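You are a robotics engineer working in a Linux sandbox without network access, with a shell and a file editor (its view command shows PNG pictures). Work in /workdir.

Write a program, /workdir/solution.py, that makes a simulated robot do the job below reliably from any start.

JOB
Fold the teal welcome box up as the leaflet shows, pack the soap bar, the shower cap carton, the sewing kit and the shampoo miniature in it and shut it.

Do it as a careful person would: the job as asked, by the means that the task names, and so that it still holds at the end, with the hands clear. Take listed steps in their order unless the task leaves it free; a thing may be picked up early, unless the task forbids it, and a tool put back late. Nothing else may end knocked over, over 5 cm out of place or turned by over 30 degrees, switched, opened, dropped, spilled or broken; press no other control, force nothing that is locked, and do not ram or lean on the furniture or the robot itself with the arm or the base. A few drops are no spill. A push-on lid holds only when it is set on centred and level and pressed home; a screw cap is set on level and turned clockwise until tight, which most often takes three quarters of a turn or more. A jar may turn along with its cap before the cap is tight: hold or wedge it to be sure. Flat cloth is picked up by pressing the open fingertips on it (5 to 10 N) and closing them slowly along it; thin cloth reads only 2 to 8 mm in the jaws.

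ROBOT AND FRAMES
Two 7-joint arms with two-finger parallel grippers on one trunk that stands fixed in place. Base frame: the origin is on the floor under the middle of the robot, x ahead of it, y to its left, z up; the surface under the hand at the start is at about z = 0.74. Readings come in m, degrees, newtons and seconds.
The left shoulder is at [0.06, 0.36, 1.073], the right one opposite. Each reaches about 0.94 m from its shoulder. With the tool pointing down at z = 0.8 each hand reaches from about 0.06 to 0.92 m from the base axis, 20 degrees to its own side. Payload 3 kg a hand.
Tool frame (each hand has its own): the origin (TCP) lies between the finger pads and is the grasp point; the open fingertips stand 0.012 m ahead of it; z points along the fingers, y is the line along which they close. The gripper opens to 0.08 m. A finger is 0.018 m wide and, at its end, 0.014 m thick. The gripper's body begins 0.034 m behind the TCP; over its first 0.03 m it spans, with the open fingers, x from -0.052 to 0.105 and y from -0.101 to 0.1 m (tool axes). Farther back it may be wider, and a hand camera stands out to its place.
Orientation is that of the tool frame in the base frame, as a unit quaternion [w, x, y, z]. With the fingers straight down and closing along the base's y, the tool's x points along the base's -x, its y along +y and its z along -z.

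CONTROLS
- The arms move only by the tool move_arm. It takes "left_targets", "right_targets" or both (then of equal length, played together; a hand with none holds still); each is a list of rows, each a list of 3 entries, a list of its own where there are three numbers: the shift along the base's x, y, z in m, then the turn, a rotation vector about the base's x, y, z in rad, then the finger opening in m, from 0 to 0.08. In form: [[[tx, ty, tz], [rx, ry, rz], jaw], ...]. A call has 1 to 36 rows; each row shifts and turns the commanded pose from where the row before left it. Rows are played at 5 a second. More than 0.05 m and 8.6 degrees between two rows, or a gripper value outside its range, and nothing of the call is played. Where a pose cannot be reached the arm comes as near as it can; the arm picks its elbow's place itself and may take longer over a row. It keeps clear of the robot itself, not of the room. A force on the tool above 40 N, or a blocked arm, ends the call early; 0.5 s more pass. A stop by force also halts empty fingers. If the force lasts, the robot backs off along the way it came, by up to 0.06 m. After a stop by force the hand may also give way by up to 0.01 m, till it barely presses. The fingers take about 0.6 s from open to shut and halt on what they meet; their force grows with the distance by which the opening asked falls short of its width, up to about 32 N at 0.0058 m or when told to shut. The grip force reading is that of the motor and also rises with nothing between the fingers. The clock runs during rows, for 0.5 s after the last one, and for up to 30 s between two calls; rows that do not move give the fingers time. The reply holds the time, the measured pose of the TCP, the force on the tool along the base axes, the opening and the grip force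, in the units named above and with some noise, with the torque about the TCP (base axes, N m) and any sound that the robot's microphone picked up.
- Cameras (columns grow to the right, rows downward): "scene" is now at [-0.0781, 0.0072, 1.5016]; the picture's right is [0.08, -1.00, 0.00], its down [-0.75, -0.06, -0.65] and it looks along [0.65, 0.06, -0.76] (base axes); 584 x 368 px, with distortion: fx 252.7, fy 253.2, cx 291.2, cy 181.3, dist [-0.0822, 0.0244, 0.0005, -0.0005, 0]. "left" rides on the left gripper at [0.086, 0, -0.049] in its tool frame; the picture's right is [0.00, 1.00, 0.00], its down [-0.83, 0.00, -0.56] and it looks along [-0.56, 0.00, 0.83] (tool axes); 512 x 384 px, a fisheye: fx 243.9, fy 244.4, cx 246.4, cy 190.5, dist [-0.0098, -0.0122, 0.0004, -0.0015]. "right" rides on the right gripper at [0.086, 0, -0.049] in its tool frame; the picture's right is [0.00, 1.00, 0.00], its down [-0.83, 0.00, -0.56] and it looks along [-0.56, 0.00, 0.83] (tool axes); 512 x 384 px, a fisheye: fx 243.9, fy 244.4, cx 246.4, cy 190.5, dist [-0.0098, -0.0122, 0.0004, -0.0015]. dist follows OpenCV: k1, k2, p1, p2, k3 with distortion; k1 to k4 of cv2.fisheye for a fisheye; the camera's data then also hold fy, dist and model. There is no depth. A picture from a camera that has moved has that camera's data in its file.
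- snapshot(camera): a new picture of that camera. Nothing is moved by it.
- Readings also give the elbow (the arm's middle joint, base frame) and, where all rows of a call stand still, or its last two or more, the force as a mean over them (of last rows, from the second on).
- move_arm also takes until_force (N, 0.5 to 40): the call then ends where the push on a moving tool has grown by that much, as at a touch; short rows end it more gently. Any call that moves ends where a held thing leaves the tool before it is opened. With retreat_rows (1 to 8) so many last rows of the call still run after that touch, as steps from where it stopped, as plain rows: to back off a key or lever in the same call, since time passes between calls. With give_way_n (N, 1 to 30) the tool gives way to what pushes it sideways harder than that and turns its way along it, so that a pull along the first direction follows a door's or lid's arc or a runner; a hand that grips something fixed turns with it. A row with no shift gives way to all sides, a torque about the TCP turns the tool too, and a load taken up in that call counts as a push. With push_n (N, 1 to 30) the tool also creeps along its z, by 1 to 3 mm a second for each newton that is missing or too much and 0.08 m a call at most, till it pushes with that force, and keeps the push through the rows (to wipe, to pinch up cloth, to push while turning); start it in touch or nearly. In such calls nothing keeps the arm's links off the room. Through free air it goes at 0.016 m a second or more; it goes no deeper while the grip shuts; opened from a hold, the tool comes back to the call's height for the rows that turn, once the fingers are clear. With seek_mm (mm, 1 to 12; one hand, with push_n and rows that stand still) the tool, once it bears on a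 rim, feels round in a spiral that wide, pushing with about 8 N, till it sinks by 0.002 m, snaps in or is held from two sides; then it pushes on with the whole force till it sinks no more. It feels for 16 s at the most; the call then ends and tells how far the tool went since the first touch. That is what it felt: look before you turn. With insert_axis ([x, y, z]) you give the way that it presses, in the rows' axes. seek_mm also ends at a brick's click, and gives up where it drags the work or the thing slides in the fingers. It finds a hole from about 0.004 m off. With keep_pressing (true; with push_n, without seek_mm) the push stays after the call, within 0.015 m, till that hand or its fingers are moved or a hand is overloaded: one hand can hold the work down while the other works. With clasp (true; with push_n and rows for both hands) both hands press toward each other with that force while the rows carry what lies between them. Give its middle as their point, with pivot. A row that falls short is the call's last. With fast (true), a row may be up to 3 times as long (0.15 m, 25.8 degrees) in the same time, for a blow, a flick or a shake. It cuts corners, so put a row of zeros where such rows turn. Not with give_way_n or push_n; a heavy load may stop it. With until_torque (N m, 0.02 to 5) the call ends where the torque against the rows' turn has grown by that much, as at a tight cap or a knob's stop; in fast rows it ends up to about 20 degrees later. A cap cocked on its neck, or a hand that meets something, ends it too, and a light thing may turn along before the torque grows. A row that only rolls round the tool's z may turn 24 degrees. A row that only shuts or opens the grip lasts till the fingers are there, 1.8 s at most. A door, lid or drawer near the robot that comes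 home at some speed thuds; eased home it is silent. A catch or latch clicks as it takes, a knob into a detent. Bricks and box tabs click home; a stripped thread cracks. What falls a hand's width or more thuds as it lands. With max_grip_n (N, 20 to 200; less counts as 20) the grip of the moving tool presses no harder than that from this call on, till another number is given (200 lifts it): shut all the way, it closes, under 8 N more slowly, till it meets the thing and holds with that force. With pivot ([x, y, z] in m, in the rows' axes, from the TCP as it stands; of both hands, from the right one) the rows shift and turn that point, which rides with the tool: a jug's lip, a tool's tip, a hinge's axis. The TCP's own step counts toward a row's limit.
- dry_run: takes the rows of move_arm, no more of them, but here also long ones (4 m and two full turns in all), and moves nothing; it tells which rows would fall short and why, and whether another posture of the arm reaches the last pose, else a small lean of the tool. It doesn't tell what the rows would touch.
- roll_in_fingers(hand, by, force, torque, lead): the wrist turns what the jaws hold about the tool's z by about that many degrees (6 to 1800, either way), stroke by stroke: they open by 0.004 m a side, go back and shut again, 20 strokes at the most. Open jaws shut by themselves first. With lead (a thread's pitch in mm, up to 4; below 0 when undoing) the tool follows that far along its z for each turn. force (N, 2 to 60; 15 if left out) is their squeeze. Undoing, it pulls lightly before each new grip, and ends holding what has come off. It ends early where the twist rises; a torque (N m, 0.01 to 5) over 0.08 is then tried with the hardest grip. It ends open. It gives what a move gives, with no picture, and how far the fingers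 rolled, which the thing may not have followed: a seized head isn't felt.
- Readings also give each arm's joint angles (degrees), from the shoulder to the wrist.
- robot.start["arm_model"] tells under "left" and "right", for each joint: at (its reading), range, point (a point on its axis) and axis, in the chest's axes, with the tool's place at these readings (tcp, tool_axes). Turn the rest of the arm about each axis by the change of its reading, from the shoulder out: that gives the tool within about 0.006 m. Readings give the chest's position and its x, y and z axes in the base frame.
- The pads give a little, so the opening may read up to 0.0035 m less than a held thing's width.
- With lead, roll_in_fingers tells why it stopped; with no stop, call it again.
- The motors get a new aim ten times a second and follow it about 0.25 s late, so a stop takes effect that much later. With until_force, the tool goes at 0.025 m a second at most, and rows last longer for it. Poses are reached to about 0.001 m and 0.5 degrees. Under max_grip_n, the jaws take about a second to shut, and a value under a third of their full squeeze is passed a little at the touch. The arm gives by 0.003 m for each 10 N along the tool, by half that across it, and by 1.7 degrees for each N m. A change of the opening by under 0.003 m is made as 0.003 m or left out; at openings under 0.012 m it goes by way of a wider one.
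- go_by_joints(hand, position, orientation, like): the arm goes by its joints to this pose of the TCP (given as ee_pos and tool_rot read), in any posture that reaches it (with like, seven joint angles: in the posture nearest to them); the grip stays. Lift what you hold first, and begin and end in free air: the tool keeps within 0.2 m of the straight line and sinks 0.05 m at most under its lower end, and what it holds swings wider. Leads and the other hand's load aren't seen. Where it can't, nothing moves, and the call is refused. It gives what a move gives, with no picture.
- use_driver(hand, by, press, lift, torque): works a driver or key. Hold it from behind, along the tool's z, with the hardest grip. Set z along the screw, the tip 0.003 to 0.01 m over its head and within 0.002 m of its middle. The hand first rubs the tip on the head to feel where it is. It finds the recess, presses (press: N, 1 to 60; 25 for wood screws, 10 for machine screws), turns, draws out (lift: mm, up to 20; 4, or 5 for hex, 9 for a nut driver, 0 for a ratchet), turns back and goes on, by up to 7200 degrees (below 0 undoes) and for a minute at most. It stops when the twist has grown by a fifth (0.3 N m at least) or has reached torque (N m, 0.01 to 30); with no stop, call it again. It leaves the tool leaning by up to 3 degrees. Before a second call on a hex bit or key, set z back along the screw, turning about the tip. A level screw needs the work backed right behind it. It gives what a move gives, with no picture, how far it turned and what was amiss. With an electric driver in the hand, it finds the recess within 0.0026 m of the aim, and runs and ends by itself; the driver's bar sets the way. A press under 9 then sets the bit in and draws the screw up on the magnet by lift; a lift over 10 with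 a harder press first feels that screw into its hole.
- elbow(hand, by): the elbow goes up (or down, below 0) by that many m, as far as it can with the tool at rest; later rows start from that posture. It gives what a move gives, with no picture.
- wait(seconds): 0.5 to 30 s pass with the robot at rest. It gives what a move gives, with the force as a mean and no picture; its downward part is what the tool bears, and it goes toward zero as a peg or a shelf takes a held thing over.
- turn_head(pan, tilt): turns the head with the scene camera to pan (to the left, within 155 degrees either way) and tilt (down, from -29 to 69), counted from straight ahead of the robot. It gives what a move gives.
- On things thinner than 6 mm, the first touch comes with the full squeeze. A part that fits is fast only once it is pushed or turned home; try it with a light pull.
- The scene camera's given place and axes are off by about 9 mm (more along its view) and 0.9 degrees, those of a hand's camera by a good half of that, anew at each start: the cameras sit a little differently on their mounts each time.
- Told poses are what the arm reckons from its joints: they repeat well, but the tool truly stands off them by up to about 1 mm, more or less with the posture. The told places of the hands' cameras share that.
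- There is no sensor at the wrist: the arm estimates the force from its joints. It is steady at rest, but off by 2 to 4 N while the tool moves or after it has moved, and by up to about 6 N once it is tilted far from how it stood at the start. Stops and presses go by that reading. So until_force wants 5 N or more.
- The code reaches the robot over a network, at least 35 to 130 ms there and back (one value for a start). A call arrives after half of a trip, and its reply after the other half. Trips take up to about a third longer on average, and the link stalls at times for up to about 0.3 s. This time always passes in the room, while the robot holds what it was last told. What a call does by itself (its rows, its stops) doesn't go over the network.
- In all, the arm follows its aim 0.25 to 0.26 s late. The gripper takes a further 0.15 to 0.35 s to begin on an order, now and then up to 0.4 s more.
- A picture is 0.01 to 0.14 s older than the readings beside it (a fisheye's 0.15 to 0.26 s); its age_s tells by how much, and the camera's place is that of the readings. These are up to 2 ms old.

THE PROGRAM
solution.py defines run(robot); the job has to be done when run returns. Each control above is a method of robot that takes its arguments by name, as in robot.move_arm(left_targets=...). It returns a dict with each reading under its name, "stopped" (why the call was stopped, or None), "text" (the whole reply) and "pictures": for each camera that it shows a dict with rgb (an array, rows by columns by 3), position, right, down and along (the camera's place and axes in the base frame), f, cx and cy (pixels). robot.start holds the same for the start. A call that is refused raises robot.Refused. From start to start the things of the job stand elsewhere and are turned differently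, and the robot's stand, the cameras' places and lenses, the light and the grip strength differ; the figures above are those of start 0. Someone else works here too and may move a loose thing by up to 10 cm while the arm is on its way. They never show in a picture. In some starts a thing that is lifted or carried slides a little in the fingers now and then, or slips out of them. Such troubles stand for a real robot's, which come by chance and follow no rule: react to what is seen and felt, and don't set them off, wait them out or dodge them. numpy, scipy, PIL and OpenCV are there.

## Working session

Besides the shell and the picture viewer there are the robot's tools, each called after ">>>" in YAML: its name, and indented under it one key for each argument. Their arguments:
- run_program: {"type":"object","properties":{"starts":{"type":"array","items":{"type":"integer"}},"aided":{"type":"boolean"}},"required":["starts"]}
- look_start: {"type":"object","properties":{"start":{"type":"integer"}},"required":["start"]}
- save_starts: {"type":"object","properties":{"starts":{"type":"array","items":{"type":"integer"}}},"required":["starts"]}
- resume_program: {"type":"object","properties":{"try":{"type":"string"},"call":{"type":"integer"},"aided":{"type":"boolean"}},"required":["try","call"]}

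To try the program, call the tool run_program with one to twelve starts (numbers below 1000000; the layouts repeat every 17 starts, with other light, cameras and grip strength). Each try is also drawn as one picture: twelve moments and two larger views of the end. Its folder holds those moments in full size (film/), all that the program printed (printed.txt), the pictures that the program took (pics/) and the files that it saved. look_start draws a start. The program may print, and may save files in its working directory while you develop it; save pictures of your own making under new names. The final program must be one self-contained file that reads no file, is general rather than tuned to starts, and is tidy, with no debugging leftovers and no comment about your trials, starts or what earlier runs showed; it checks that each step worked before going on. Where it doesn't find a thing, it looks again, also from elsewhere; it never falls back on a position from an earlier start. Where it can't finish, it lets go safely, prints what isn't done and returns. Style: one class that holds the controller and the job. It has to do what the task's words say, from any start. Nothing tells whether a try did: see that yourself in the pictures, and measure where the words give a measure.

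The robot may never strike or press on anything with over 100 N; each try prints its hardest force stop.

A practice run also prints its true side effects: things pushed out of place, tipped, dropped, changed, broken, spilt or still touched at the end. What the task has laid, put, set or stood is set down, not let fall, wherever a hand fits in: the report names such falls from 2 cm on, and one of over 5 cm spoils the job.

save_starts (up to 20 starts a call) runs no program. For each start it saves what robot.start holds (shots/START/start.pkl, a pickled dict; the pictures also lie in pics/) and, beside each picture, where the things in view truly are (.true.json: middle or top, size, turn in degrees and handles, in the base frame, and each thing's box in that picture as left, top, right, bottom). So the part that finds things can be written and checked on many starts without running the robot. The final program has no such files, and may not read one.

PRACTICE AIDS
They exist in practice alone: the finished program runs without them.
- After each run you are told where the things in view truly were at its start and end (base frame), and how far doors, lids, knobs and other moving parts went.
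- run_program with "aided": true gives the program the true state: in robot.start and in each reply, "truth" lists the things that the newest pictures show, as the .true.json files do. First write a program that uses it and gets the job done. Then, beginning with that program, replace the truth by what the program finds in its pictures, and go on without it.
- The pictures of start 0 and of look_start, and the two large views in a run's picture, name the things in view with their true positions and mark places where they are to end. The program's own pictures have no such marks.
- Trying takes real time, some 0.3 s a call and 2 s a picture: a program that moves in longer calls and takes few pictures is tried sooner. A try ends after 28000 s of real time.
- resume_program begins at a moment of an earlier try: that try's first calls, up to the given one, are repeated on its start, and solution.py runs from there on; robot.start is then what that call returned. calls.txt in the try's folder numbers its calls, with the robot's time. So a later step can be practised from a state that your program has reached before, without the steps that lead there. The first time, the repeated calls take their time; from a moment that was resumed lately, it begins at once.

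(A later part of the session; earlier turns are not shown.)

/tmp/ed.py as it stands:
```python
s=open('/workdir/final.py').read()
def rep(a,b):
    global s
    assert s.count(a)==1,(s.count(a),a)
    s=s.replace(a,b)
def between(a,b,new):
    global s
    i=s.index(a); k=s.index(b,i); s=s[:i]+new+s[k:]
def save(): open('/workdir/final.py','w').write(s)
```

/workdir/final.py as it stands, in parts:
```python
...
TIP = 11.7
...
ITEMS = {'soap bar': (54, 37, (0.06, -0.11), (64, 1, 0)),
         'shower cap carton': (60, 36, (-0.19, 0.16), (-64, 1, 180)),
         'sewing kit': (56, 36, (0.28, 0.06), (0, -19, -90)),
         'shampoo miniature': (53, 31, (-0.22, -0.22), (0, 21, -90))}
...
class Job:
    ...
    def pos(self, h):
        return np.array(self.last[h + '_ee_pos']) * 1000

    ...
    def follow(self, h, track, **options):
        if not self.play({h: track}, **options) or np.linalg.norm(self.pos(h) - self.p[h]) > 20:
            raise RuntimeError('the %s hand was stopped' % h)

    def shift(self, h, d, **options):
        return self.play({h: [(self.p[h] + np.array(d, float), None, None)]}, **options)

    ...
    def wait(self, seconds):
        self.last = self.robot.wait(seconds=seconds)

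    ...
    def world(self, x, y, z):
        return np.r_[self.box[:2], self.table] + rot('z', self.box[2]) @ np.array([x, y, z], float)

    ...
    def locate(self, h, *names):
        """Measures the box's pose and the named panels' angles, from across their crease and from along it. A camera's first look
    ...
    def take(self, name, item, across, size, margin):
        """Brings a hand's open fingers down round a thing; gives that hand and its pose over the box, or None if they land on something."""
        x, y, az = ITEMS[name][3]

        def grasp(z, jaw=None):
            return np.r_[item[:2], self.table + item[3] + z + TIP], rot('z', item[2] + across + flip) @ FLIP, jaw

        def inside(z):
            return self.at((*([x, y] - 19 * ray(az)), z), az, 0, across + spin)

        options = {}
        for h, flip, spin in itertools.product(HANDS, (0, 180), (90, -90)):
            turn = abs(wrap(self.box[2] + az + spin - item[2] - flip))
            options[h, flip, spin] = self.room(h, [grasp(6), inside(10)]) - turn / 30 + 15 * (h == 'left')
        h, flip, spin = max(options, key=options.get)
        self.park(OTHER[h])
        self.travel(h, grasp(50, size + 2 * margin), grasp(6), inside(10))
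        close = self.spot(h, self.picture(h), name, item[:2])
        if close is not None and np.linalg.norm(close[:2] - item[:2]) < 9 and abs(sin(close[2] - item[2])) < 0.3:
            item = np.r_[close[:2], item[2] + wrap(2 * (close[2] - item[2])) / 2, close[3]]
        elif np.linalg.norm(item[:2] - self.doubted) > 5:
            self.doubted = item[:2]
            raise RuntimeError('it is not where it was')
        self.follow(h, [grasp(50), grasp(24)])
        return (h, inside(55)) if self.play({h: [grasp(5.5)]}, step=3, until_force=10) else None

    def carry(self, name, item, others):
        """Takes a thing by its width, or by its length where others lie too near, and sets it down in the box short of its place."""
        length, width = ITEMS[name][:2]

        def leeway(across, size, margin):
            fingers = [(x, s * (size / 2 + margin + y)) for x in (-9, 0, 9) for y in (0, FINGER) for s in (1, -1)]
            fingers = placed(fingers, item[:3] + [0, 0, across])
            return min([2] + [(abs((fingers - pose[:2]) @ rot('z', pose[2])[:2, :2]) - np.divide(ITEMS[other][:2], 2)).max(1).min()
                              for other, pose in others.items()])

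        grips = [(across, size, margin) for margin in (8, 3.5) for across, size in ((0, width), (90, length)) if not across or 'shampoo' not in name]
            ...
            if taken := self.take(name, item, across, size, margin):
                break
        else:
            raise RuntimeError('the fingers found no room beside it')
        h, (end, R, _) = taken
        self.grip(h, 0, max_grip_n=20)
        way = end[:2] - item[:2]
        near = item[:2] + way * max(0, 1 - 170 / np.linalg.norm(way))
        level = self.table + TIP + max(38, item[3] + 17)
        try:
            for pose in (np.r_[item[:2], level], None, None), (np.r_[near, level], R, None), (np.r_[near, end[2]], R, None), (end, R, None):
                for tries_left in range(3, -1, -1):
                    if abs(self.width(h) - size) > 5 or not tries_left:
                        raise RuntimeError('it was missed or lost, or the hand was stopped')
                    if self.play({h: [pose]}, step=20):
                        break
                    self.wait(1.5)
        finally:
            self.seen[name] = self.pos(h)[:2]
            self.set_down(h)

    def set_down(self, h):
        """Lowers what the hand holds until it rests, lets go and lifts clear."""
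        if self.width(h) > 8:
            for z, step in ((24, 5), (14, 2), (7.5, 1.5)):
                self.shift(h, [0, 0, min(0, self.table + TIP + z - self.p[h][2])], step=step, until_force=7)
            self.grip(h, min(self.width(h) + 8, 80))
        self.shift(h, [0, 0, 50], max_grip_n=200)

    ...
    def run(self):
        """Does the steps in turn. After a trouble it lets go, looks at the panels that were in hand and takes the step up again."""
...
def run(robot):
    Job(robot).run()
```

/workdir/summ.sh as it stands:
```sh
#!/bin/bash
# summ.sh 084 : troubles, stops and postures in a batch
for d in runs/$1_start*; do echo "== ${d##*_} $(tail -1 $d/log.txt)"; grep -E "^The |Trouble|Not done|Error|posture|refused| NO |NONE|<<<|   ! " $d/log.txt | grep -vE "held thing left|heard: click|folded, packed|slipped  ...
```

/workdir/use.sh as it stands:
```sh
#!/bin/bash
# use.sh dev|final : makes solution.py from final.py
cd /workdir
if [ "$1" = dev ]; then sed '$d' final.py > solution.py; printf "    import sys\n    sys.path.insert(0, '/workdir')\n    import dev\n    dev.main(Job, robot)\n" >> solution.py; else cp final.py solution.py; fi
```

```bash
cd /workdir && python - <<'EOF'
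exec(open('/tmp/ed.py').read())
rep("return (h, inside(55)) if","return (h, inside(57.5)) if")
rep('''        """Takes a thing by its width, or by its length where others lie too near, and sets it down in the box short of its place."""''',
'''        """Takes a thing by its width, or by its length where others lie too near, and sets it down in the box short of its place.
        If it comes down on a wall, it is taken back and the box is measured anew."""''')
rep('''        level = self.table + TIP + max(38, item[3] + 17)
''','''        level, turn = self.table + TIP + max(38, item[3] + 17), self.R[h]
''')
rep('''                    self.wait(1.5)
        finally:
            self.seen[name] = self.pos(h)[:2]
            self.set_down(h)
''','''                    self.wait(1.5)
            self.shift(h, [0, 0, -25], step=5, until_force=7)
            if blocked := self.pos(h)[2] > end[2] - 18:
                self.follow(h, [(end + [0, 0, 10], None, None), (np.r_[near, end[2]], None, None), (np.r_[item[:2], end[2]], turn, None)])
        finally:
            self.seen[name] = self.pos(h)[:2]
            self.set_down(h)
        if blocked:
            self.locate(h)
''')
save()
EOF
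grep -h "set_d.gri" runs/086*/log.txt runs/088*/log.txt | sed -E 's/.*L \[([^]]*)\].*/\1/' | awk '{print $3}' | sort -n | uniq -c | tr '\n' ';'; grep -h -A3 "carry.gri" runs/086*/log.txt runs/088*/log.txt | grep "stopped" | sed -E 's/.*\): //' | cut -c1-60 | sort | uniq -c
```

```text
      3 R;      1 7.4;      1 7.5;      1 7.6;      2 7.7;      3 7.8;      6 7.9;     11 8.;     13 8.1;     13 8.2;     12 8.3;     12 8.4;      4 8.5;      2 8.6;      1 8.7;      1 8.8;      1 9.7;      1 10.1;      1 10.2;      1 10.6;      1 10.9;      2 11.8;      1 12.6;      1 20.5;      1 21.3;      1 23.8;      1 25.5;      1 34.6;      1 55.2;      3 The shampoo miniature: it was missed or lost, or the hand wa
      4 The soap bar: it was missed or lost, or the hand was stopped
      7 the held thing left the tool; the commanded pose is now the 
```

```bash
cd /workdir
cat > exp.py <<'EOF'
Dev=type(j); carry0=Dev.carry; state={'n':0}
pick=int(abs(j.robot.start['left_ee_pos'][0])*1e4)%3
def carry(s,name,item,others):
    if name==list(ITEMS)[pick] and not state['n']:
        keep=s.box.copy(); state['n']=1
        s.box[:2]=s.world(*[(0,-48),(0,-40),(-95,0)][pick],0)[:2]; print('false box for',name)
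        try: return carry0(s,name,item,others)
        except RuntimeError: s.box=keep; state['n']=0; raise
    return carry0(s,name,item,others)
Dev.carry=carry
j.run()
EOF
./use.sh dev; python fake.py 3 2>&1 | tail -5
```

```text
3    posture #194 ['fold_ears', 'fold_ear'] right [  3. -11.  13. 171.   8.  11.  -3.] room 3 [  3. -11.  13. 171.   8.  11.  -3.]
The box is folded, packed and shut.
end #850 0.0 real 9
| r-180/0/0 . . |RS r0/22/0 . |RS r0/22/0 . |RS r-180/0/0 . | l180/0/0 . . |LS l-180/0/0 . |LS l-180/0/0 . | l180/0/0 . |lbe,rbe . . |lfe,rfe . . |WT . . |FW,WT . . | . . |lw r-180/0/0 r0/-22/60 |lw r-180/0/0 r0/-22/60 |rw r-180/0/0 . |rw r-180/0/0 . |FLAP . . |FLAP . . . . . . . . . . . . . . | . . | . . | l180/0/0 . |BW,LID l180/0/0 . |BW,LID l180/0/0 .
```

>>> run_program:
  starts: [152,153,154,155,156,157,158,166]
  aided: true

```text
start 152: the program ran to its end; ended at 1585 s after 932 calls; force stops 0; side effects: none; picture: runs/091_start152/film.png
truly, at the start (base frame, m): teal welcome box middle [0.417, -0.292, 0.741], turned -151.0 degrees; soap bar middle [0.509, 0.055, 0.752], turned 101.0 degrees; teal welcome box inside top [0.418, -0.293, 0.743], turned -151.0 degrees; shower cap carton middle [0.496, 0.148, 0.752], turned 92.0 degrees; sewing kit middle [0.592, 0.066, 0.752], turned 94.0 degrees; shampoo miniature middle [0.581, 0.157, 0.752], turned 103.0 degrees; amenity tray middle [0.545, 0.107, 0.745], turned 97.0 degrees; teal welcome box left back ear middle [0.558, -0.304, 0.741], turned to 0.0 degrees (shut 90.0, open 0.0); teal welcome box left side middle [0.52, -0.235, 0.741], turned to 0.0 degrees (shut 90.0, open 0.0); teal welcome box back wall middle [0.456, -0.362, 0.741], turned to -0.0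 degrees (shut 90.0, open 0.0); teal welcome box left lid wing middle [0.587, -0.377, 0.741], turned to 0.0 degrees (shut 90.0, open 0.0); teal welcome box lid middle [0.493, -0.427, 0.741], turned to -0.0 degrees (shut 90.0, open 0.0); teal welcome box left front ear middle [0.48, -0.164, 0.741], turned to -0.0 degrees (shut 90.0, open 0.0); teal welcome box front wall middle [0.378, -0.222, 0.741], turned to -0.0 degrees (shut 90.0, open 0.0); teal welcome box wall top middle [0.367, -0.201, 0.741], turned to 0.0 degrees (shut 90.0, open 0.0); teal welcome box lid flap middle [0.527, -0.488, 0.741], turned to -0.0 degrees (shut 90.0, open 0.0)
truly, at the end (base frame, m): teal welcome box middle [0.508, -0.166, 0.741], turned -159.0 degrees; teal welcome box inside top [0.509, -0.168, 0.743], turned -159.0 degrees; teal welcome box back wall middle [0.529, -0.223, 0.762], turned to 86.9 degrees (shut 90.0, open 0.0); teal welcome box right side middle [0.418, -0.2, 0.762], turned to 89.7 degrees (shut 90.0, open 0.0); teal welcome box lid middle [0.511, -0.173, 0.782], turned to 93.2 degrees (shut 90.0, open 0.0); teal welcome box wall top middle [0.488, -0.114, 0.783], turned to 89.3 degrees (shut 90.0, open 0.0); teal welcome box lid flap middle [0.491, -0.121, 0.766], turned to 84.5 degrees (shut 90.0, open 0.0); plant bay light switch middle [0.81, -0.755, 1.084], turned to 18.0 degrees (shut 0.0, open 18.0)
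truly, parts that move: teal welcome box left back ear turns from 90 (shut) to 0 (open) degrees: 0 at the start, -61.1 to 144.8 on the way, 89.3 at the end; teal welcome box left side turns from 90 (shut) to 0 (open) degrees: 0 at the start, 0 to 155.1 on the way, 90.6 at the end; teal welcome box back wall turns from 90 (shut) to 0 (open) degrees: -0 at the start, -0.3 to 90.6 on the way, 86.9 at the end; teal welcome box left lid wing turns from 90 (shut) to 0 (open) degrees: 0 at the start, 0 to 161.9 on the way, 95.5 at the end; teal welcome box lid turns from 90 (shut) to 0 (open) degrees: -0 at the start, -0 to 93.2 on the way, 93.2 at the end; teal welcome box left front ear turns from 90 (shut) to 0 (open) degrees: -0 at the start, -61.1 to 147.4 on the way, 89.5 at the end; teal welcome box front wall turns from 90 (shut) to 0 (open) degrees: -0 at the start, -0 to 91 on the way, 89.3 at the end; teal welcome box wall top turns from 90 (shut) to 0 (open) degrees: 0 at the start, -0.2 to 98.3 on the way, 89.3 at the end

start 153: the program ran to its end; ended at 1509 s after 881 calls; force stops 0; side effects: none; picture: runs/091_start153/film.png
truly, at the start (base frame, m): teal welcome box middle [0.593, -0.138, 0.741], turned 149.0 degrees; soap bar middle [0.491, 0.291, 0.752], turned 42.0 degrees; teal welcome box inside top [0.592, -0.14, 0.743], turned 149.0 degrees; shower cap carton middle [0.565, 0.35, 0.752], turned 33.0 degrees; sewing kit middle [0.543, 0.226, 0.752], turned 35.0 degrees; shampoo miniature middle [0.616, 0.282, 0.752], turned 44.0 degrees; amenity tray middle [0.554, 0.287, 0.745], turned 38.0 degrees; teal welcome box right side middle [0.492, -0.078, 0.741], turned to 0.0 degrees (shut 90.0, open 0.0); teal welcome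 box right back ear middle [0.452, -0.146, 0.741], turned to 0.0 degrees (shut 90.0, open 0.0); teal welcome box right front ear middle [0.535, -0.008, 0.741], turned to -0.0 degrees (shut 90.0, open 0.0); teal welcome box back wall middle [0.552, -0.207, 0.741], turned to -0.0 degrees (shut 90.0, open 0.0); teal welcome box right lid wing middle [0.42, -0.217, 0.741], turned to 0.0 degrees (shut 90.0, open 0.0); teal welcome box front wall middle [0.634, -0.07, 0.741], turned to -0.0 degrees (shut 90.0, open 0.0); teal welcome box wall top middle [0.646, -0.05, 0.741], turned to 0.0 degrees (shut 90.0, open 0.0); teal welcome box inner wall middle [0.658, -0.03, 0.741], turned to 0.0 degrees (shut 90.0, open 0.0); teal welcome box lid middle [0.513, -0.271, 0.741], turned to -0.0 degrees (shut 90.0, open 0.0)
truly, at the end (base frame, m): teal welcome box middle [0.521, -0.207, 0.741], turned -160.0 degrees; teal welcome box inside top [0.521, -0.208, 0.743], turned -160.0 degrees; teal welcome box back wall middle [0.541, -0.263, 0.762], turned to 86.9 degrees (shut 90.0, open 0.0); teal welcome box right lid wing middle [0.437, -0.242, 0.768], turned to 94.5 degrees (shut 90.0, open 0.0); amenity tray middle [0.554, 0.287, 0.745], turned 38.0 degrees; teal welcome box right side middle [0.43, -0.24, 0.762], turned to 90.0 degrees (shut 90.0, open 0.0); teal welcome box lid middle [0.523, -0.213, 0.782], turned to 93.1 degrees (shut 90.0, open 0.0); teal welcome box wall top middle [0.502, -0.154, 0.783], turned to 88.4 degrees (shut 90.0, open 0.0); teal welcome box lid flap middle [0.504, -0.161, 0.766], turned to 84.6 degrees (shut 90.0, open 0.0); teal welcome box inner wall middle [0.503, -0.157, 0.763], turned to 92.2 degrees (shut 90.0, open 0.0); teal welcome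 box left lid wing middle [0.607, -0.18, 0.768], turned to 96.7 degrees (shut 90.0, open 0.0); teal welcome box front wall middle [0.501, -0.151, 0.762], turned to 89.3 degrees (shut 90.0, open 0.0); teal welcome box left side middle [0.611, -0.174, 0.762], turned to 90.4 degrees (shut 90.0, open 0.0)
truly, parts that move: teal welcome box right side turns from 90 (shut) to 0 (open) degrees: 0 at the start, 0 to 156 on the way, 90 at the end; teal welcome box right back ear turns from 90 (shut) to 0 (open) degrees: 0 at the start, -63.9 to 141.8 on the way, 89.3 at the end; teal welcome box right front ear turns from 90 (shut) to 0 (open) degrees: -0 at the start, -64 to 146.9 on the way, 89.5 at the end; teal welcome box back wall turns from 90 (shut) to 0 (open) degrees: -0 at the start, -0 to 90.6 on the way, 86.9 at the end; teal welcome box right lid wing turns from 90 (shut) to 0 (open) degrees: 0 at the start, 0 to 160.4 on the way, 94.5 at the end; teal welcome box front wall turns from 90 (shut) to 0 (open) degrees: -0 at the start, -0 to 91.1 on the way, 89.3 at the end; teal welcome box wall top turns from 90 (shut) to 0 (open) degrees: 0 at the start, -0.2 to 98.4 on the way, 88.4 at the end; teal welcome box inner wall turns from 90 (shut) to 0 (open) degrees: 0 at the start, 0 to 108.8 on the way, 92.2 at the end

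start 154: the program ran to its end; ended at 1548 s after 880 calls; force stops 1, the hardest at 40 N; side effects: none; picture: runs/091_start154/film.png
truly, at the start (base frame, m): teal welcome box middle [0.646, -0.239, 0.741], turned 21.0 degrees; soap bar middle [0.66, 0.212, 0.752], turned 107.0 degrees; teal welcome box inside top [0.646, -0.238, 0.743], turned 21.0 degrees; shower cap carton middle [0.639, 0.303, 0.752], turned 98.0 degrees; sewing kit middle [0.742, 0.231, 0.752], turned 100.0 degrees; shampoo miniature middle [0.722, 0.321, 0.752], turned 109.0 degrees; teal welcome box lid middle [0.591, -0.095, 0.741], turned to -0.0 degrees (shut 90.0, open 0.0); teal welcome box back wall middle [0.618, -0.165, 0.741], turned to -0.0 degrees (shut 90.0, open 0.0); teal welcome box right lid wing middle [0.69, -0.055, 0.741], turned to 0.0 degrees (shut 90.0, open 0.0); teal welcome box lid flap middle [0.566, -0.03, 0.741], turned to -0.0 degrees (shut 90.0, open 0.0); teal welcome box right back ear middle [0.727, -0.124, 0.741], turned to 0.0 degrees (shut 90.0, open 0.0); teal welcome box left lid wing middle [0.49, -0.131, 0.741], turned to 0.0 degrees (shut 90.0, open 0.0); teal welcome box left back ear middle [0.509, -0.207, 0.741], turned to 0.0 degrees (shut 90.0, open 0.0); amenity tray middle [0.691, 0.267, 0.745], turned 103.0 degrees; teal welcome box right side middle [0.756, -0.198, 0.741], turned to 0.0 degrees (shut 90.0, open 0.0); teal welcome box left side middle [0.537, -0.281, 0.741], turned to 0.0 degrees (shut 90.0, open 0.0)
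truly, at the end (base frame, m): teal welcome box middle [0.537, -0.175, 0.741], turned -160.0 degrees; teal welcome box inside top [0.537, -0.176, 0.743], turned -160.0 degrees; teal welcome box back wall middle [0.558, -0.231, 0.762], turned to 86.9 degrees (shut 90.0, open 0.0); teal welcome box right side middle [0.447, -0.209, 0.762], turned to 90.6 degrees (shut 90.0, open 0.0); teal welcome box lid middle [0.539, -0.182, 0.782], turned to 93.1 degrees (shut 90.0, open 0.0); amenity tray middle [0.691, 0.267, 0.745], turned 103.0 degrees; teal welcome box wall top middle [0.517, -0.122, 0.783], turned to 88.7 degrees (shut 90.0, open 0.0); teal welcome box lid flap middle [0.52, -0.13, 0.766], turned to 84.6 degrees (shut 90.0, open 0.0); teal welcome box inner wall middle [0.518, -0.125, 0.763], turned to 91.9 degrees (shut 90.0, open 0.0)
truly, parts that move: teal welcome box lid turns from 90 (shut) to 0 (open) degrees: -0 at the start, -0.1 to 93.2 on the way, 93.1 at the end; teal welcome box back wall turns from 90 (shut) to 0 (open) degrees: -0 at the start, -0.3 to 90.6 on the way, 86.9 at the end; teal welcome box right lid wing turns from 90 (shut) to 0 (open) degrees: 0 at the start, 0 to 161 on the way, 94.9 at the end; teal welcome box lid flap turns from 90 (shut) to 0 (open) degrees: -0 at the start, -0 to 96 on the way, 84.6 at the end; teal welcome box right back ear turns from 90 (shut) to 0 (open) degrees: 0 at the start, -62.4 to 146.6 on the way, 89.3 at the end; teal welcome box left lid wing turns from 90 (shut) to 0 (open) degrees: 0 at the start, 0 to 163 on the way, 96.1 at the end; teal welcome box left back ear turns from 90 (shut) to 0 (open) degrees: 0 at the start, -63.6 to 143.8 on the way, 89.3 at the end; teal welcome box right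 side turns from 90 (shut) to 0 (open) degrees: 0 at the start, 0 to 155.5 on the way, 90.6 at the end

start 155: the program ran to its end; ended at 1783 s after 1026 calls; force stops 1, the hardest at 40 N; side effects: none; picture: runs/091_start155/film.png
truly, at the start (base frame, m): teal welcome box middle [0.547, -0.031, 0.741], turned -132.0 degrees; soap bar middle [0.717, 0.282, 0.752], turned -128.0 degrees; teal welcome box inside top [0.548, -0.032, 0.743], turned -132.0 degrees; shower cap carton middle [0.654, 0.212, 0.752], turned -137.0 degrees; sewing kit middle [0.654, 0.338, 0.752], turned -135.0 degrees; shampoo miniature middle [0.592, 0.27, 0.752], turned -126.0 degrees; teal welcome box back wall middle [0.606, -0.085, 0.741], turned to -0.0 degrees (shut 90.0, open 0.0); teal welcome box lid middle [0.661, -0.135, 0.741], turned to -0.0 degrees (shut 90.0, open 0.0); teal welcome box right back ear middle [0.527, -0.171, 0.741], turned to 0.0 degrees (shut 90.0, open 0.0); teal welcome box right lid wing middle [0.591, -0.216, 0.741], turned to 0.0 degrees (shut 90.0, open 0.0); teal welcome box right side middle [0.468, -0.118, 0.741], turned to 0.0 degrees (shut 90.0, open 0.0); teal welcome box lid flap middle [0.713, -0.182, 0.741], turned to -0.0 degrees (shut 90.0, open 0.0); teal welcome box left back ear middle [0.684, 0.002, 0.741], turned to 0.0 degrees (shut 90.0, open 0.0); teal welcome box left lid wing middle [0.735, -0.057, 0.741], turned to 0.0 degrees (shut 90.0, open 0.0); teal welcome box front wall middle [0.488, 0.022, 0.741], turned to -0.0 degrees (shut 90.0, open 0.0); teal welcome box left side middle [0.626, 0.056, 0.741], turned to 0.0 degrees (shut 90.0, open 0.0)
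truly, at the end (base frame, m): teal welcome box middle [0.541, -0.193, 0.741], turned -160.0 degrees; teal welcome box inside top [0.541, -0.195, 0.743], turned -160.0 degrees; teal welcome box right lid wing middle [0.458, -0.228, 0.768], turned to 97.1 degrees (shut 90.0, open 0.0); teal welcome box back wall middle [0.561, -0.25, 0.762], turned to 86.9 degrees (shut 90.0, open 0.0); teal welcome box right side middle [0.45, -0.226, 0.762], turned to 90.1 degrees (shut 90.0, open 0.0); teal welcome box lid middle [0.543, -0.2, 0.782], turned to 93.1 degrees (shut 90.0, open 0.0); amenity tray middle [0.654, 0.276, 0.745], turned -132.0 degrees; teal welcome box wall top middle [0.522, -0.14, 0.783], turned to 88.6 degrees (shut 90.0, open 0.0); teal welcome box lid flap middle [0.524, -0.148, 0.766], turned to 84.6 degrees (shut 90.0, open 0.0); teal welcome box inner wall middle [0.523, -0.143, 0.763], turned to 92.0 degrees (shut 90.0, open 0.0); teal welcome box front wall middle [0.52, -0.137, 0.762], turned to 89.3 degrees (shut 90.0, open 0.0); teal welcome box left lid wing middle [0.627, -0.166, 0.768], turned to 95.6 degrees (shut 90.0, open 0.0)
truly, parts that move: teal welcome box back wall turns from 90 (shut) to 0 (open) degrees: -0 at the start, -0.2 to 90.6 on the way, 86.9 at the end; teal welcome box lid turns from 90 (shut) to 0 (open) degrees: -0 at the start, -0.2 to 93.2 on the way, 93.1 at the end; teal welcome box right back ear turns from 90 (shut) to 0 (open) degrees: 0 at the start, -59.2 to 141.8 on the way, 89.3 at the end; teal welcome box right lid wing turns from 90 (shut) to 0 (open) degrees: 0 at the start, 0 to 164.8 on the way, 97.1 at the end; teal welcome box right side turns from 90 (shut) to 0 (open) degrees: 0 at the start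, 0 to 154.5 on the way, 90.1 at the end; teal welcome box lid flap turns from 90 (shut) to 0 (open) degrees: -0 at the start, -0 to 95.4 on the way, 84.6 at the end; teal welcome box left back ear turns from 90 (shut) to 0 (open) degrees: 0 at the start, -60 to 144.3 on the way, 89.3 at the end; teal welcome box left lid wing turns from 90 (shut) to 0 (open) degrees: 0 at the start, 0 to 162 on the way, 95.6 at the end

start 156: the program ran to its end; ended at 1802 s after 1034 calls; force stops 3, the hardest at 40 N; side effects: none; picture: runs/091_start156/film.png
truly, at the start (base frame, m): teal welcome box middle [0.417, -0.181, 0.741], turned 89.0 degrees; soap bar middle [0.442, 0.247, 0.752], turned 32.0 degrees; teal welcome box inside top [0.416, -0.181, 0.743], turned 89.0 degrees; shower cap carton middle [0.525, 0.292, 0.752], turned 23.0 degrees; sewing kit middle [0.483, 0.173, 0.752], turned 25.0 degrees; shampoo miniature middle [0.564, 0.217, 0.752], turned 34.0 degrees; amenity tray middle [0.504, 0.232, 0.745], turned 28.0 degrees; teal welcome box inner wall middle [0.544, -0.184, 0.741], turned to 0.0 degrees (shut 90.0, open 0.0); teal welcome box wall top middle [0.521, -0.183, 0.741], turned to 0.0 degrees (shut 90.0, open 0.0); teal welcome box front wall middle [0.497, -0.183, 0.741], turned to 0.0 degrees (shut 90.0, open 0.0); teal welcome box left front ear middle [0.497, -0.3, 0.741], turned to 0.0 degrees (shut 90.0, open 0.0); teal welcome box right front ear middle [0.501, -0.066, 0.741], turned to 0.0 degrees (shut 90.0, open 0.0); teal welcome box left side middle [0.415, -0.298, 0.741], turned to -0.0 degrees (shut 90.0, open 0.0); teal welcome box right side middle [0.42, -0.064, 0.741], turned to -0.0 degrees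 (shut 90.0, open 0.0); teal welcome box back wall middle [0.338, -0.18, 0.741], turned to 0.0 degrees (shut 90.0, open 0.0); teal welcome box left back ear middle [0.336, -0.297, 0.741], turned to 0.0 degrees (shut 90.0, open 0.0)
truly, at the end (base frame, m): teal welcome box middle [0.499, -0.18, 0.741], turned -159.0 degrees; teal welcome box inside top [0.499, -0.182, 0.743], turned -159.0 degrees; teal welcome box back wall middle [0.52, -0.236, 0.762], turned to 86.9 degrees (shut 90.0, open 0.0); teal welcome box right side middle [0.409, -0.214, 0.762], turned to 91.0 degrees (shut 90.0, open 0.0); amenity tray middle [0.504, 0.232, 0.745], turned 28.0 degrees; teal welcome box lid middle [0.501, -0.187, 0.782], turned to 93.1 degrees (shut 90.0, open 0.0); plant bay light switch middle [0.81, -0.655, 1.084], turned to 18.0 degrees (shut 0.0, open 18.0); teal welcome box wall top middle [0.479, -0.128, 0.783], turned to 88.5 degrees (shut 90.0, open 0.0); teal welcome box lid flap middle [0.482, -0.135, 0.766], turned to 84.6 degrees (shut 90.0, open 0.0); teal welcome box left lid wing middle [0.585, -0.152, 0.768], turned to 94.9 degrees (shut 90.0, open 0.0); teal welcome box inner wall middle [0.48, -0.131, 0.763], turned to 92.2 degrees (shut 90.0, open 0.0); teal welcome box front wall middle [0.478, -0.125, 0.762], turned to 89.4 degrees (shut 90.0, open 0.0); teal welcome box left side middle [0.589, -0.146, 0.762], turned to 90.4 degrees (shut 90.0, open 0.0)
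truly, parts that move: teal welcome box inner wall turns from 90 (shut) to 0 (open) degrees: 0 at the start, -1.1 to 109.5 on the way, 92.2 at the end; teal welcome box wall top turns from 90 (shut) to 0 (open) degrees: 0 at the start, -0.2 to 98.4 on the way, 88.5 at the end; teal welcome box front wall turns from 90 (shut) to 0 (open) degrees: 0 at the start, -1.3 to 90.7 on the way, 89.4 at the end; teal welcome box left front ear turns from 90 (shut) to 0 (open) degrees: 0 at the start, -53.3 to 144.6 on the way, 89.5 at the end; teal welcome box right front ear turns from 90 (shut) to 0 (open) degrees: 0 at the start, -76.9 to 145.8 on the way, 89.5 at the end; teal welcome box left side turns from 90 (shut) to 0 (open) degrees: -0 at the start, -0 to 152.7 on the way, 90.4 at the end; teal welcome box right side turns from 90 (shut) to 0 (open) degrees: -0 at the start, -0 to 160 on the way, 91 at the end; teal welcome box back wall turns from 90 (shut) to 0 (open) degrees: 0 at the start, -0.1 to 90.6 on the way, 86.9 at the end

start 157: the program ran to its end; ended at 1811 s after 1028 calls; force stops 0; side effects: none; picture: runs/091_start157/film.png
truly, at the start (base frame, m): teal welcome box middle [0.496, -0.241, 0.741], turned -175.0 degrees; soap bar middle [0.632, 0.102, 0.752], turned 163.0 degrees; teal welcome box inside top [0.496, -0.242, 0.743], turned -175.0 degrees; shower cap carton middle [0.544, 0.136, 0.752], turned 154.0 degrees; sewing kit middle [0.662, 0.181, 0.752], turned 156.0 degrees; shampoo miniature middle [0.576, 0.214, 0.752], turned 165.0 degrees; amenity tray middle [0.604, 0.158, 0.745], turned 159.0 degrees; teal welcome box left side middle [0.612, -0.23, 0.741], turned to 0.0 degrees (shut 90.0,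 open 0.0); teal welcome box left back ear middle [0.619, -0.309, 0.741], turned to 0.0 degrees (shut 90.0, open 0.0); teal welcome box left front ear middle [0.604, -0.149, 0.741], turned to -0.0 degrees (shut 90.0, open 0.0); teal welcome box back wall middle [0.503, -0.32, 0.741], turned to -0.0 degrees (shut 90.0, open 0.0); teal welcome box front wall middle [0.488, -0.161, 0.741], turned to -0.0 degrees (shut 90.0, open 0.0); teal welcome box left lid wing middle [0.617, -0.387, 0.741], turned to 0.0 degrees (shut 90.0, open 0.0); teal welcome box wall top middle [0.486, -0.137, 0.741], turned to 0.0 degrees (shut 90.0, open 0.0); teal welcome box inner wall middle [0.484, -0.114, 0.741], turned to 0.0 degrees (shut 90.0, open 0.0); teal welcome box lid middle [0.51, -0.394, 0.741], turned to -0.0 degrees (shut 90.0, open 0.0)
truly, at the end (base frame, m): teal welcome box middle [0.541, -0.192, 0.741], turned -160.0 degrees; teal welcome box inside top [0.542, -0.193, 0.743], turned -160.0 degrees; teal welcome box right lid wing middle [0.458, -0.227, 0.768], turned to 97.0 degrees (shut 90.0, open 0.0); teal welcome box back wall middle [0.562, -0.248, 0.762], turned to 86.9 degrees (shut 90.0, open 0.0); teal welcome box right side middle [0.451, -0.225, 0.762], turned to 90.1 degrees (shut 90.0, open 0.0); teal welcome box lid middle [0.544, -0.198, 0.782], turned to 93.1 degrees (shut 90.0, open 0.0); teal welcome box wall top middle [0.522, -0.139, 0.783], turned to 89.2 degrees (shut 90.0, open 0.0); teal welcome box lid flap middle [0.525, -0.147, 0.766], turned to 84.6 degrees (shut 90.0, open 0.0); teal welcome box inner wall middle [0.523, -0.142, 0.762], turned to 91.5 degrees (shut 90.0, open 0.0); teal welcome box front wall middle [0.521, -0.136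, 0.762], turned to 89.4 degrees (shut 90.0, open 0.0); teal welcome box left lid wing middle [0.628, -0.165, 0.768], turned to 95.1 degrees (shut 90.0, open 0.0)
truly, parts that move: teal welcome box left side turns from 90 (shut) to 0 (open) degrees: 0 at the start, 0 to 153 on the way, 90.3 at the end; teal welcome box left back ear turns from 90 (shut) to 0 (open) degrees: 0 at the start, -54 to 143.1 on the way, 89.3 at the end; teal welcome box left front ear turns from 90 (shut) to 0 (open) degrees: -0 at the start, -54.1 to 145 on the way, 89.5 at the end; teal welcome box back wall turns from 90 (shut) to 0 (open) degrees: -0 at the start, -0.3 to 90.6 on the way, 86.9 at the end; teal welcome box front wall turns from 90 (shut) to 0 (open) degrees: -0 at the start, -0 to 90.7 on the way, 89.4 at the end; teal welcome box left lid wing turns from 90 (shut) to 0 (open) degrees: 0 at the start, 0 to 161.1 on the way, 95.1 at the end; teal welcome box wall top turns from 90 (shut) to 0 (open) degrees: 0 at the start, -0.2 to 98.6 on the way, 89.2 at the end; teal welcome box inner wall turns from 90 (shut) to 0 (open) degrees: 0 at the start, -1.2 to 109.9 on the way, 91.5 at the end

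start 158: the program ran to its end; ended at 1562 s after 890 calls; force stops 0; side effects: none; picture: runs/091_start158/film.png
truly, at the start (base frame, m): teal welcome box middle [0.605, -0.351, 0.741], turned -9.0 degrees; soap bar middle [0.594, 0.169, 0.752], turned -49.0 degrees; teal welcome box inside top [0.605, -0.35, 0.743], turned -9.0 degrees; shower cap carton middle [0.651, 0.094, 0.752], turned -58.0 degrees; sewing kit middle [0.527, 0.118, 0.752], turned -56.0 degrees; shampoo miniature middle [0.582, 0.044, 0.752], turned -47.0 degrees; amenity tray middle [0.589, 0.106, 0.745], turned -53.0 degrees; teal welcome box left back ear middle [0.503, -0.254, 0.741], turned to 0.0 degrees (shut 90.0, open 0.0); teal welcome box back wall middle [0.618, -0.272, 0.741], turned to -0.0 degrees (shut 90.0, open 0.0); teal welcome box left side middle [0.489, -0.332, 0.741], turned to 0.0 degrees (shut 90.0, open 0.0); teal welcome box left lid wing middle [0.525, -0.179, 0.741], turned to 0.0 degrees (shut 90.0, open 0.0); teal welcome box lid middle [0.63, -0.199, 0.741], turned to -0.0 degrees (shut 90.0, open 0.0); teal welcome box left front ear middle [0.476, -0.413, 0.741], turned to -0.0 degrees (shut 90.0, open 0.0); teal welcome box lid flap middle [0.641, -0.13, 0.741], turned to -0.0 degrees (shut 90.0, open 0.0); teal welcome box front wall middle [0.592, -0.43, 0.741], turned to -0.0 degrees (shut 90.0, open 0.0); teal welcome box right back ear middle [0.733, -0.292, 0.741], turned to 0.0 degrees (shut 90.0, open 0.0)
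truly, at the end (base frame, m): teal welcome box middle [0.526, -0.182, 0.741], turned -160.0 degrees; teal welcome box inside top [0.526, -0.183, 0.743], turned -160.0 degrees; teal welcome box back wall middle [0.546, -0.238, 0.762], turned to 86.9 degrees (shut 90.0, open 0.0); teal welcome box right lid wing middle [0.442, -0.217, 0.768], turned to 95.6 degrees (shut 90.0, open 0.0); teal welcome box right side middle [0.435, -0.215, 0.762], turned to 90.1 degrees (shut 90.0, open 0.0); teal welcome box lid middle [0.528, -0.189, 0.782], turned to 93.0 degrees (shut 90.0, open 0.0); teal welcome box wall top middle [0.506, -0.129, 0.783], turned to 87.8 degrees (shut 90.0, open 0.0); teal welcome box lid flap middle [0.509, -0.137, 0.766], turned to 84.6 degrees (shut 90.0, open 0.0); teal welcome box inner wall middle [0.507, -0.132, 0.763], turned to 92.8 degrees (shut 90.0, open 0.0); teal welcome box left lid wing middle [0.612, -0.155, 0.768], turned to 95.7 degrees (shut 90.0, open 0.0); teal welcome box front wall middle [0.505, -0.126, 0.762], turned to 89.3 degrees (shut 90.0, open 0.0)
truly, parts that move: teal welcome box left back ear turns from 90 (shut) to 0 (open) degrees: 0 at the start, -45.1 to 143.7 on the way, 89.3 at the end; teal welcome box back wall turns from 90 (shut) to 0 (open) degrees: -0 at the start, -0.4 to 90.6 on the way, 86.9 at the end; teal welcome box left side turns from 90 (shut) to 0 (open) degrees: 0 at the start, 0 to 150.5 on the way, 90.2 at the end; teal welcome box left lid wing turns from 90 (shut) to 0 (open) degrees: 0 at the start, 0 to 162.2 on the way, 95.7 at the end; teal welcome box lid turns from 90 (shut) to 0 (open) degrees: -0 at the start, -0 to 93.1 on the way, 93 at the end; teal welcome box left front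 ear turns from 90 (shut) to 0 (open) degrees: -0 at the start, -45.2 to 142.5 on the way, 89.5 at the end; teal welcome box lid flap turns from 90 (shut) to 0 (open) degrees: -0 at the start, -0 to 100.7 on the way, 84.6 at the end; teal welcome box front wall turns from 90 (shut) to 0 (open) degrees: -0 at the start, -0 to 91 on the way, 89.3 at the end

start 166: the program ran to its end; ended at 2195 s after 1310 calls; force stops 2, the hardest at 40 N; side effects: none; picture: runs/091_start166/film.png
truly, at the start (base frame, m): teal welcome box middle [0.553, -0.326, 0.741], turned -31.0 degrees; soap bar middle [0.668, 0.08, 0.752], turned -127.0 degrees; teal welcome box inside top [0.553, -0.325, 0.743], turned -31.0 degrees; shower cap carton middle [0.608, 0.008, 0.752], turned -136.0 degrees; sewing kit middle [0.604, 0.134, 0.752], turned -134.0 degrees; shampoo miniature middle [0.544, 0.064, 0.752], turned -125.0 degrees; teal welcome box front wall middle [0.512, -0.395, 0.741], turned to -0.0 degrees (shut 90.0, open 0.0); teal welcome box wall top middle [0.5, -0.416, 0.741], turned to 0.0 degrees (shut 90.0, open 0.0); teal welcome box left front ear middle [0.41, -0.337, 0.741], turned to -0.0 degrees (shut 90.0, open 0.0); teal welcome box left side middle [0.452, -0.267, 0.741], turned to 0.0 degrees (shut 90.0, open 0.0); teal welcome box inner wall middle [0.488, -0.436, 0.741], turned to 0.0 degrees (shut 90.0, open 0.0); teal welcome box back wall middle [0.593, -0.258, 0.741], turned to -0.0 degrees (shut 90.0, open 0.0); teal welcome box left back ear middle [0.492, -0.199, 0.741], turned to 0.0 degrees (shut 90.0, open 0.0); amenity tray middle [0.606, 0.072, 0.745], turned -131.0 degrees; teal welcome box right front ear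 middle [0.612, -0.456, 0.741], turned to -0.0 degrees (shut 90.0, open 0.0); teal welcome box right side middle [0.653, -0.386, 0.741], turned to 0.0 degrees (shut 90.0, open 0.0)
truly, at the end (base frame, m): teal welcome box middle [0.52, -0.207, 0.741], turned -160.0 degrees; teal welcome box inside top [0.521, -0.208, 0.743], turned -160.0 degrees; teal welcome box back wall middle [0.54, -0.263, 0.762], turned to 86.9 degrees (shut 90.0, open 0.0); teal welcome box right side middle [0.429, -0.239, 0.762], turned to 90.7 degrees (shut 90.0, open 0.0); teal welcome box lid middle [0.522, -0.213, 0.782], turned to 93.1 degrees (shut 90.0, open 0.0); teal welcome box wall top middle [0.501, -0.154, 0.783], turned to 89.7 degrees (shut 90.0, open 0.0); teal welcome box lid flap middle [0.504, -0.161, 0.766], turned to 84.5 degrees (shut 90.0, open 0.0); teal welcome box inner wall middle [0.502, -0.157, 0.762], turned to 91.0 degrees (shut 90.0, open 0.0); teal welcome box left lid wing middle [0.607, -0.18, 0.768], turned to 96.2 degrees (shut 90.0, open 0.0); teal welcome box front wall middle [0.5, -0.151, 0.762], turned to 89.3 degrees (shut 90.0, open 0.0); teal welcome box left side middle [0.611, -0.174, 0.762], turned to 90.5 degrees (shut 90.0, open 0.0)
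truly, parts that move: teal welcome box front wall turns from 90 (shut) to 0 (open) degrees: -0 at the start, -0 to 90.7 on the way, 89.3 at the end; teal welcome box wall top turns from 90 (shut) to 0 (open) degrees: 0 at the start, -0.2 to 97.9 on the way, 89.7 at the end; teal welcome box left front ear turns from 90 (shut) to 0 (open) degrees: -0 at the start, -61.1 to 146.2 on the way, 89.5 at the end; teal welcome box left side turns from 90 (shut) to 0 (open) degrees: 0 at the start, 0 to 155.1 on the way, 90.5 at the end; teal welcome box inner wall turns from 90 (shut) to 0 (open) degrees: 0 at the start, -1.1 to 109.6 on the way, 91 at the end; teal welcome box back wall turns from 90 (shut) to 0 (open) degrees: -0 at the start, -0.3 to 90.6 on the way, 86.9 at the end; teal welcome box left back ear turns from 90 (shut) to 0 (open) degrees: 0 at the start, -61.1 to 143.5 on the way, 89.3 at the end; teal welcome box right front ear turns from 90 (shut) to 0 (open) degrees: -0 at the start, -58.5 to 147.5 on the way, 89.5 at the end
```

```bash
cd /workdir; ./summ.sh 091 | cut -c1-130; for n in 152 153 154 155 156 157 158 166; do echo "== $n"; sed -n '/false box/,/== shut/p' runs/091_start$n/log.txt | grep -E "false|set_d.gri|L[0-9]+ l 2" | sed -E 's/  +/ /g; s/F\[.*//' | cut -c1-60 | head -5 | tr '\n' ';'; echo; done
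```

```text
== start152 end #932 1584.6 real 1960
 refused #24 go_by_joints it found no way there; nothing moved
 posture #221 ['fold_ears', 'fold_ear'] right [ 1. -9. 12. 170. 8. 11. -6.] room 4 [ 1. -9. 12. 170. 8. 12. -6.]
The soap bar: it was missed or lost, or the hand was stopped.
#906 L55 l 2 ok 445 4/0 506,-166,201 [-1.7 -0.2 0.6] WT=90/82 BW=87/86 LID=100/88 FLAP=60/90 <<<
== start153 end #881 1508.8 real 1892
 posture #213 ['fold_ears', 'fold_ear'] right [ -5. -9. 13. 169. 11. 12. -14.] room 5 [ -6. -9. 15. 169. 13. 12. -15.]
#856 L52 l 2 ok 453 5/0 520,-207,200 [-1. -0.4 -0.2] WT=90/80 IW=90/99 BW=86/86 LID=101/88 FLAP=59/90 <<<
== start154 end #880 1548.2 real 1917
#305 L14 l 2 ok 593 4/0 539,-190,200 [-0.2 -0.1 -0. ] WT=10/4 IW=0/8 <<<
#338 L15 l 2 ok 597 6/0 540,-191,200 [-0.3 -0.6 0.1] FW=31/30 WT=14/6 IW=0/10 <<<
 ! #475 stopped in row 3 (right hand): 40 N 
The right lid wing: the right hand was stopped.
== start155 end #1026 1783.0 real 2182
 ! #52 stopped in row 2 (right hand): 40 N 
The right side: the right hand was stopped.
#1001 L57 l 2 ok 467 4/0 539,-193,200 [-1.2 -0.5 0.4] WT=90/80 IW=90/99 BW=86/86 LID=102/89 FLAP=58/89 <<<
== start156 end #1034 1802.3 real 2243
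 ! #79 stopped in row 9 (right hand): 40 N 
The right side: the right hand was stopped.
 ! #94 stopped in row 7 (right hand): 40 N 
The right side: the right hand was stopped.
 ! #109 stopped in row 7 (right hand): 40 N 
The right side: the right hand was stopped.
#1009 L59 l 2 ok 467 4/0 496,-179,201 [-2.4 0.9 0.4] WT=90/80 IW=90/99 BW=86/86 LID=101/88 FLAP=59/90 <<<
== start157 end #1028 1810.7 real 2222
 posture #45 ['raise_sides', 'set_panel', 'fold_panel'] right [ 4. 18. 10. 128. -5. 35. 102.] room -1 [ 5. 18. 8. 128. -5. 35. 102
 posture #74 ['raise_sides', 'set_panel', 'fold_panel'] right [ 14. 13. -1. 141. -9. 12. -74.] room 5 [ 14. 13. -1. 141. -9. 12. -
#739 L28 soap ba NONE truth [632. 102. 752.]
== start158 end #890 1561.6 real 1949
== start166 end #1310 2195.4 real 2678
 ! #95 stopped in row 5 (right hand): 40 N 
The left side: the right hand was stopped.
 ! #165 stopped in row 6 (right hand): 40 N 
The left side: the right hand was stopped.
Trouble while trying to raise the sides: the left side does not stay up.
 RuntimeError('the left side does not stay up') [('w', 77), ('raise_sides', 1143), ('set_panel', 746)]
 posture #353 ['fold_ears', 'fold_ear'] right [ -3. -8. 12. 168. 9. 12. -10.] room 6 [ -4. -8. 12. 168. 9. 12. -10.]
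 posture #956 ['put_back', 'slide'] right [-16. -4. 41. 159. 7. 25. -89.] room 5 [-14. -4. 40. 159. 6. 25. -89.]
 refused #1182 go_by_joints it found no way there; nothing moved
Trouble while trying to shut the lid: it found no way there; nothing moved.
 RuntimeError(Refused('it found no way there; nothing moved') [('w', 77), ('shut', 1226), ('swing_lid', 1074), ('w', 77), ('hold',
#1284 L69 l 2 ok 455 5/0 519,-207,-160 [-1.4 -0.2 0.3] lfe=78/90 WT=90/81 IW=90/98 BW=87/86 LID=101/88 FLAP=59/90 <<<
== 152
false box for shower cap carton;#702 set_d.gri:995 L [ -97.8 -258.8 9.6] ;#710 L35 l 2 ok 620 8/0 508,-167,200 [-0.7 -0.1 0.8] WT=90/8;#730 set_d.gri:995 L [-44.9 1.3 10.5] ;#765 set_d.gri:995 L [ 0.1 -0.4 8.2] ;
== 153
false box for sewing kit;#684 set_d.gri:995 L [ -73.7 -398.6 9. ] ;#692 L38 l 2 ok 437 9/0 520,-207,200 [ 0.4 -0.8 0.1] WT=90/8;#712 set_d.gri:995 L [-0.9 0.6 8.4] ;#747 set_d.gri:995 L [-0.6 39.4 8.5] ;
== 154
false box for shower cap carton;#652 set_d.gri:995 L [-261.1 -373.3 10.1] ;#660 L32 l 2 ok 605 7/0 537,-176,200 [ 0.1 -0.2 0.1] WT=90/8;#680 set_d.gri:995 L [-46. 0.4 8.2] ;#715 set_d.gri:995 L [ 0.3 -0. 8.2] ;
== 155
false box for sewing kit;#829 set_d.gri:995 L [-194.7 -459.4 7. ] ;#837 L43 l 2 ok 584 12/0 541,-194,200 [ 0.3 -1.5 0.1] WT=90/;#857 set_d.gri:995 L [-0.7 1.1 7.9] ;#892 set_d.gri:995 L [ 0.7 40.2 7.6] ;
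== 156
false box for shower cap carton;#805 set_d.gri:995 L [-187.9 -395. 12.8] ;#813 L39 l 2 ok 607 8/0 500,-182,200 [-0.7 -0.1 0.4] WT=90/8;#833 set_d.gri:995 L [-45. 1.8 8.2] ;#868 set_d.gri:995 L [-0.1 0.4 7.8] ;
== 157
false box for shower cap carton;#795 set_d.gri:995 L [-113.4 -267.7 8.9] ;#803 L37 l 2 ok 603 6/0 541,-193,200 [-0.1 -1.6 0. ] WT=90/8;#823 set_d.gri:995 L [-44.9 1. 8.3] ;#858 set_d.gri:995 L [-0.1 0.4 8.3] ;
== 158
false box for soap bar;#627 set_d.gri:995 L [-187.1 -259. 9.2] ;#635 L26 l 2 ok 595 8/0 524,-182,-160 [0.2 0.4 0.3] WT=90/82;#655 set_d.gri:995 L [44.5 1.9 8.3] ;#690 set_d.gri:995 L [-44.4 1. 8.3] ;
== 166
false box for shower cap carton;#1026 set_d.gri:995 L [-148.8 -139. 9.4] ;#1034 L48 l 2 ok 583 8/0 519,-206,-160 [ 0.1 -1.3 0.3] lfe=8;#1054 set_d.gri:995 L [-45.2 1.2 7.7] ;#1089 set_d.gri:995 L [ 0.2 -0.3 8.4] ;
```

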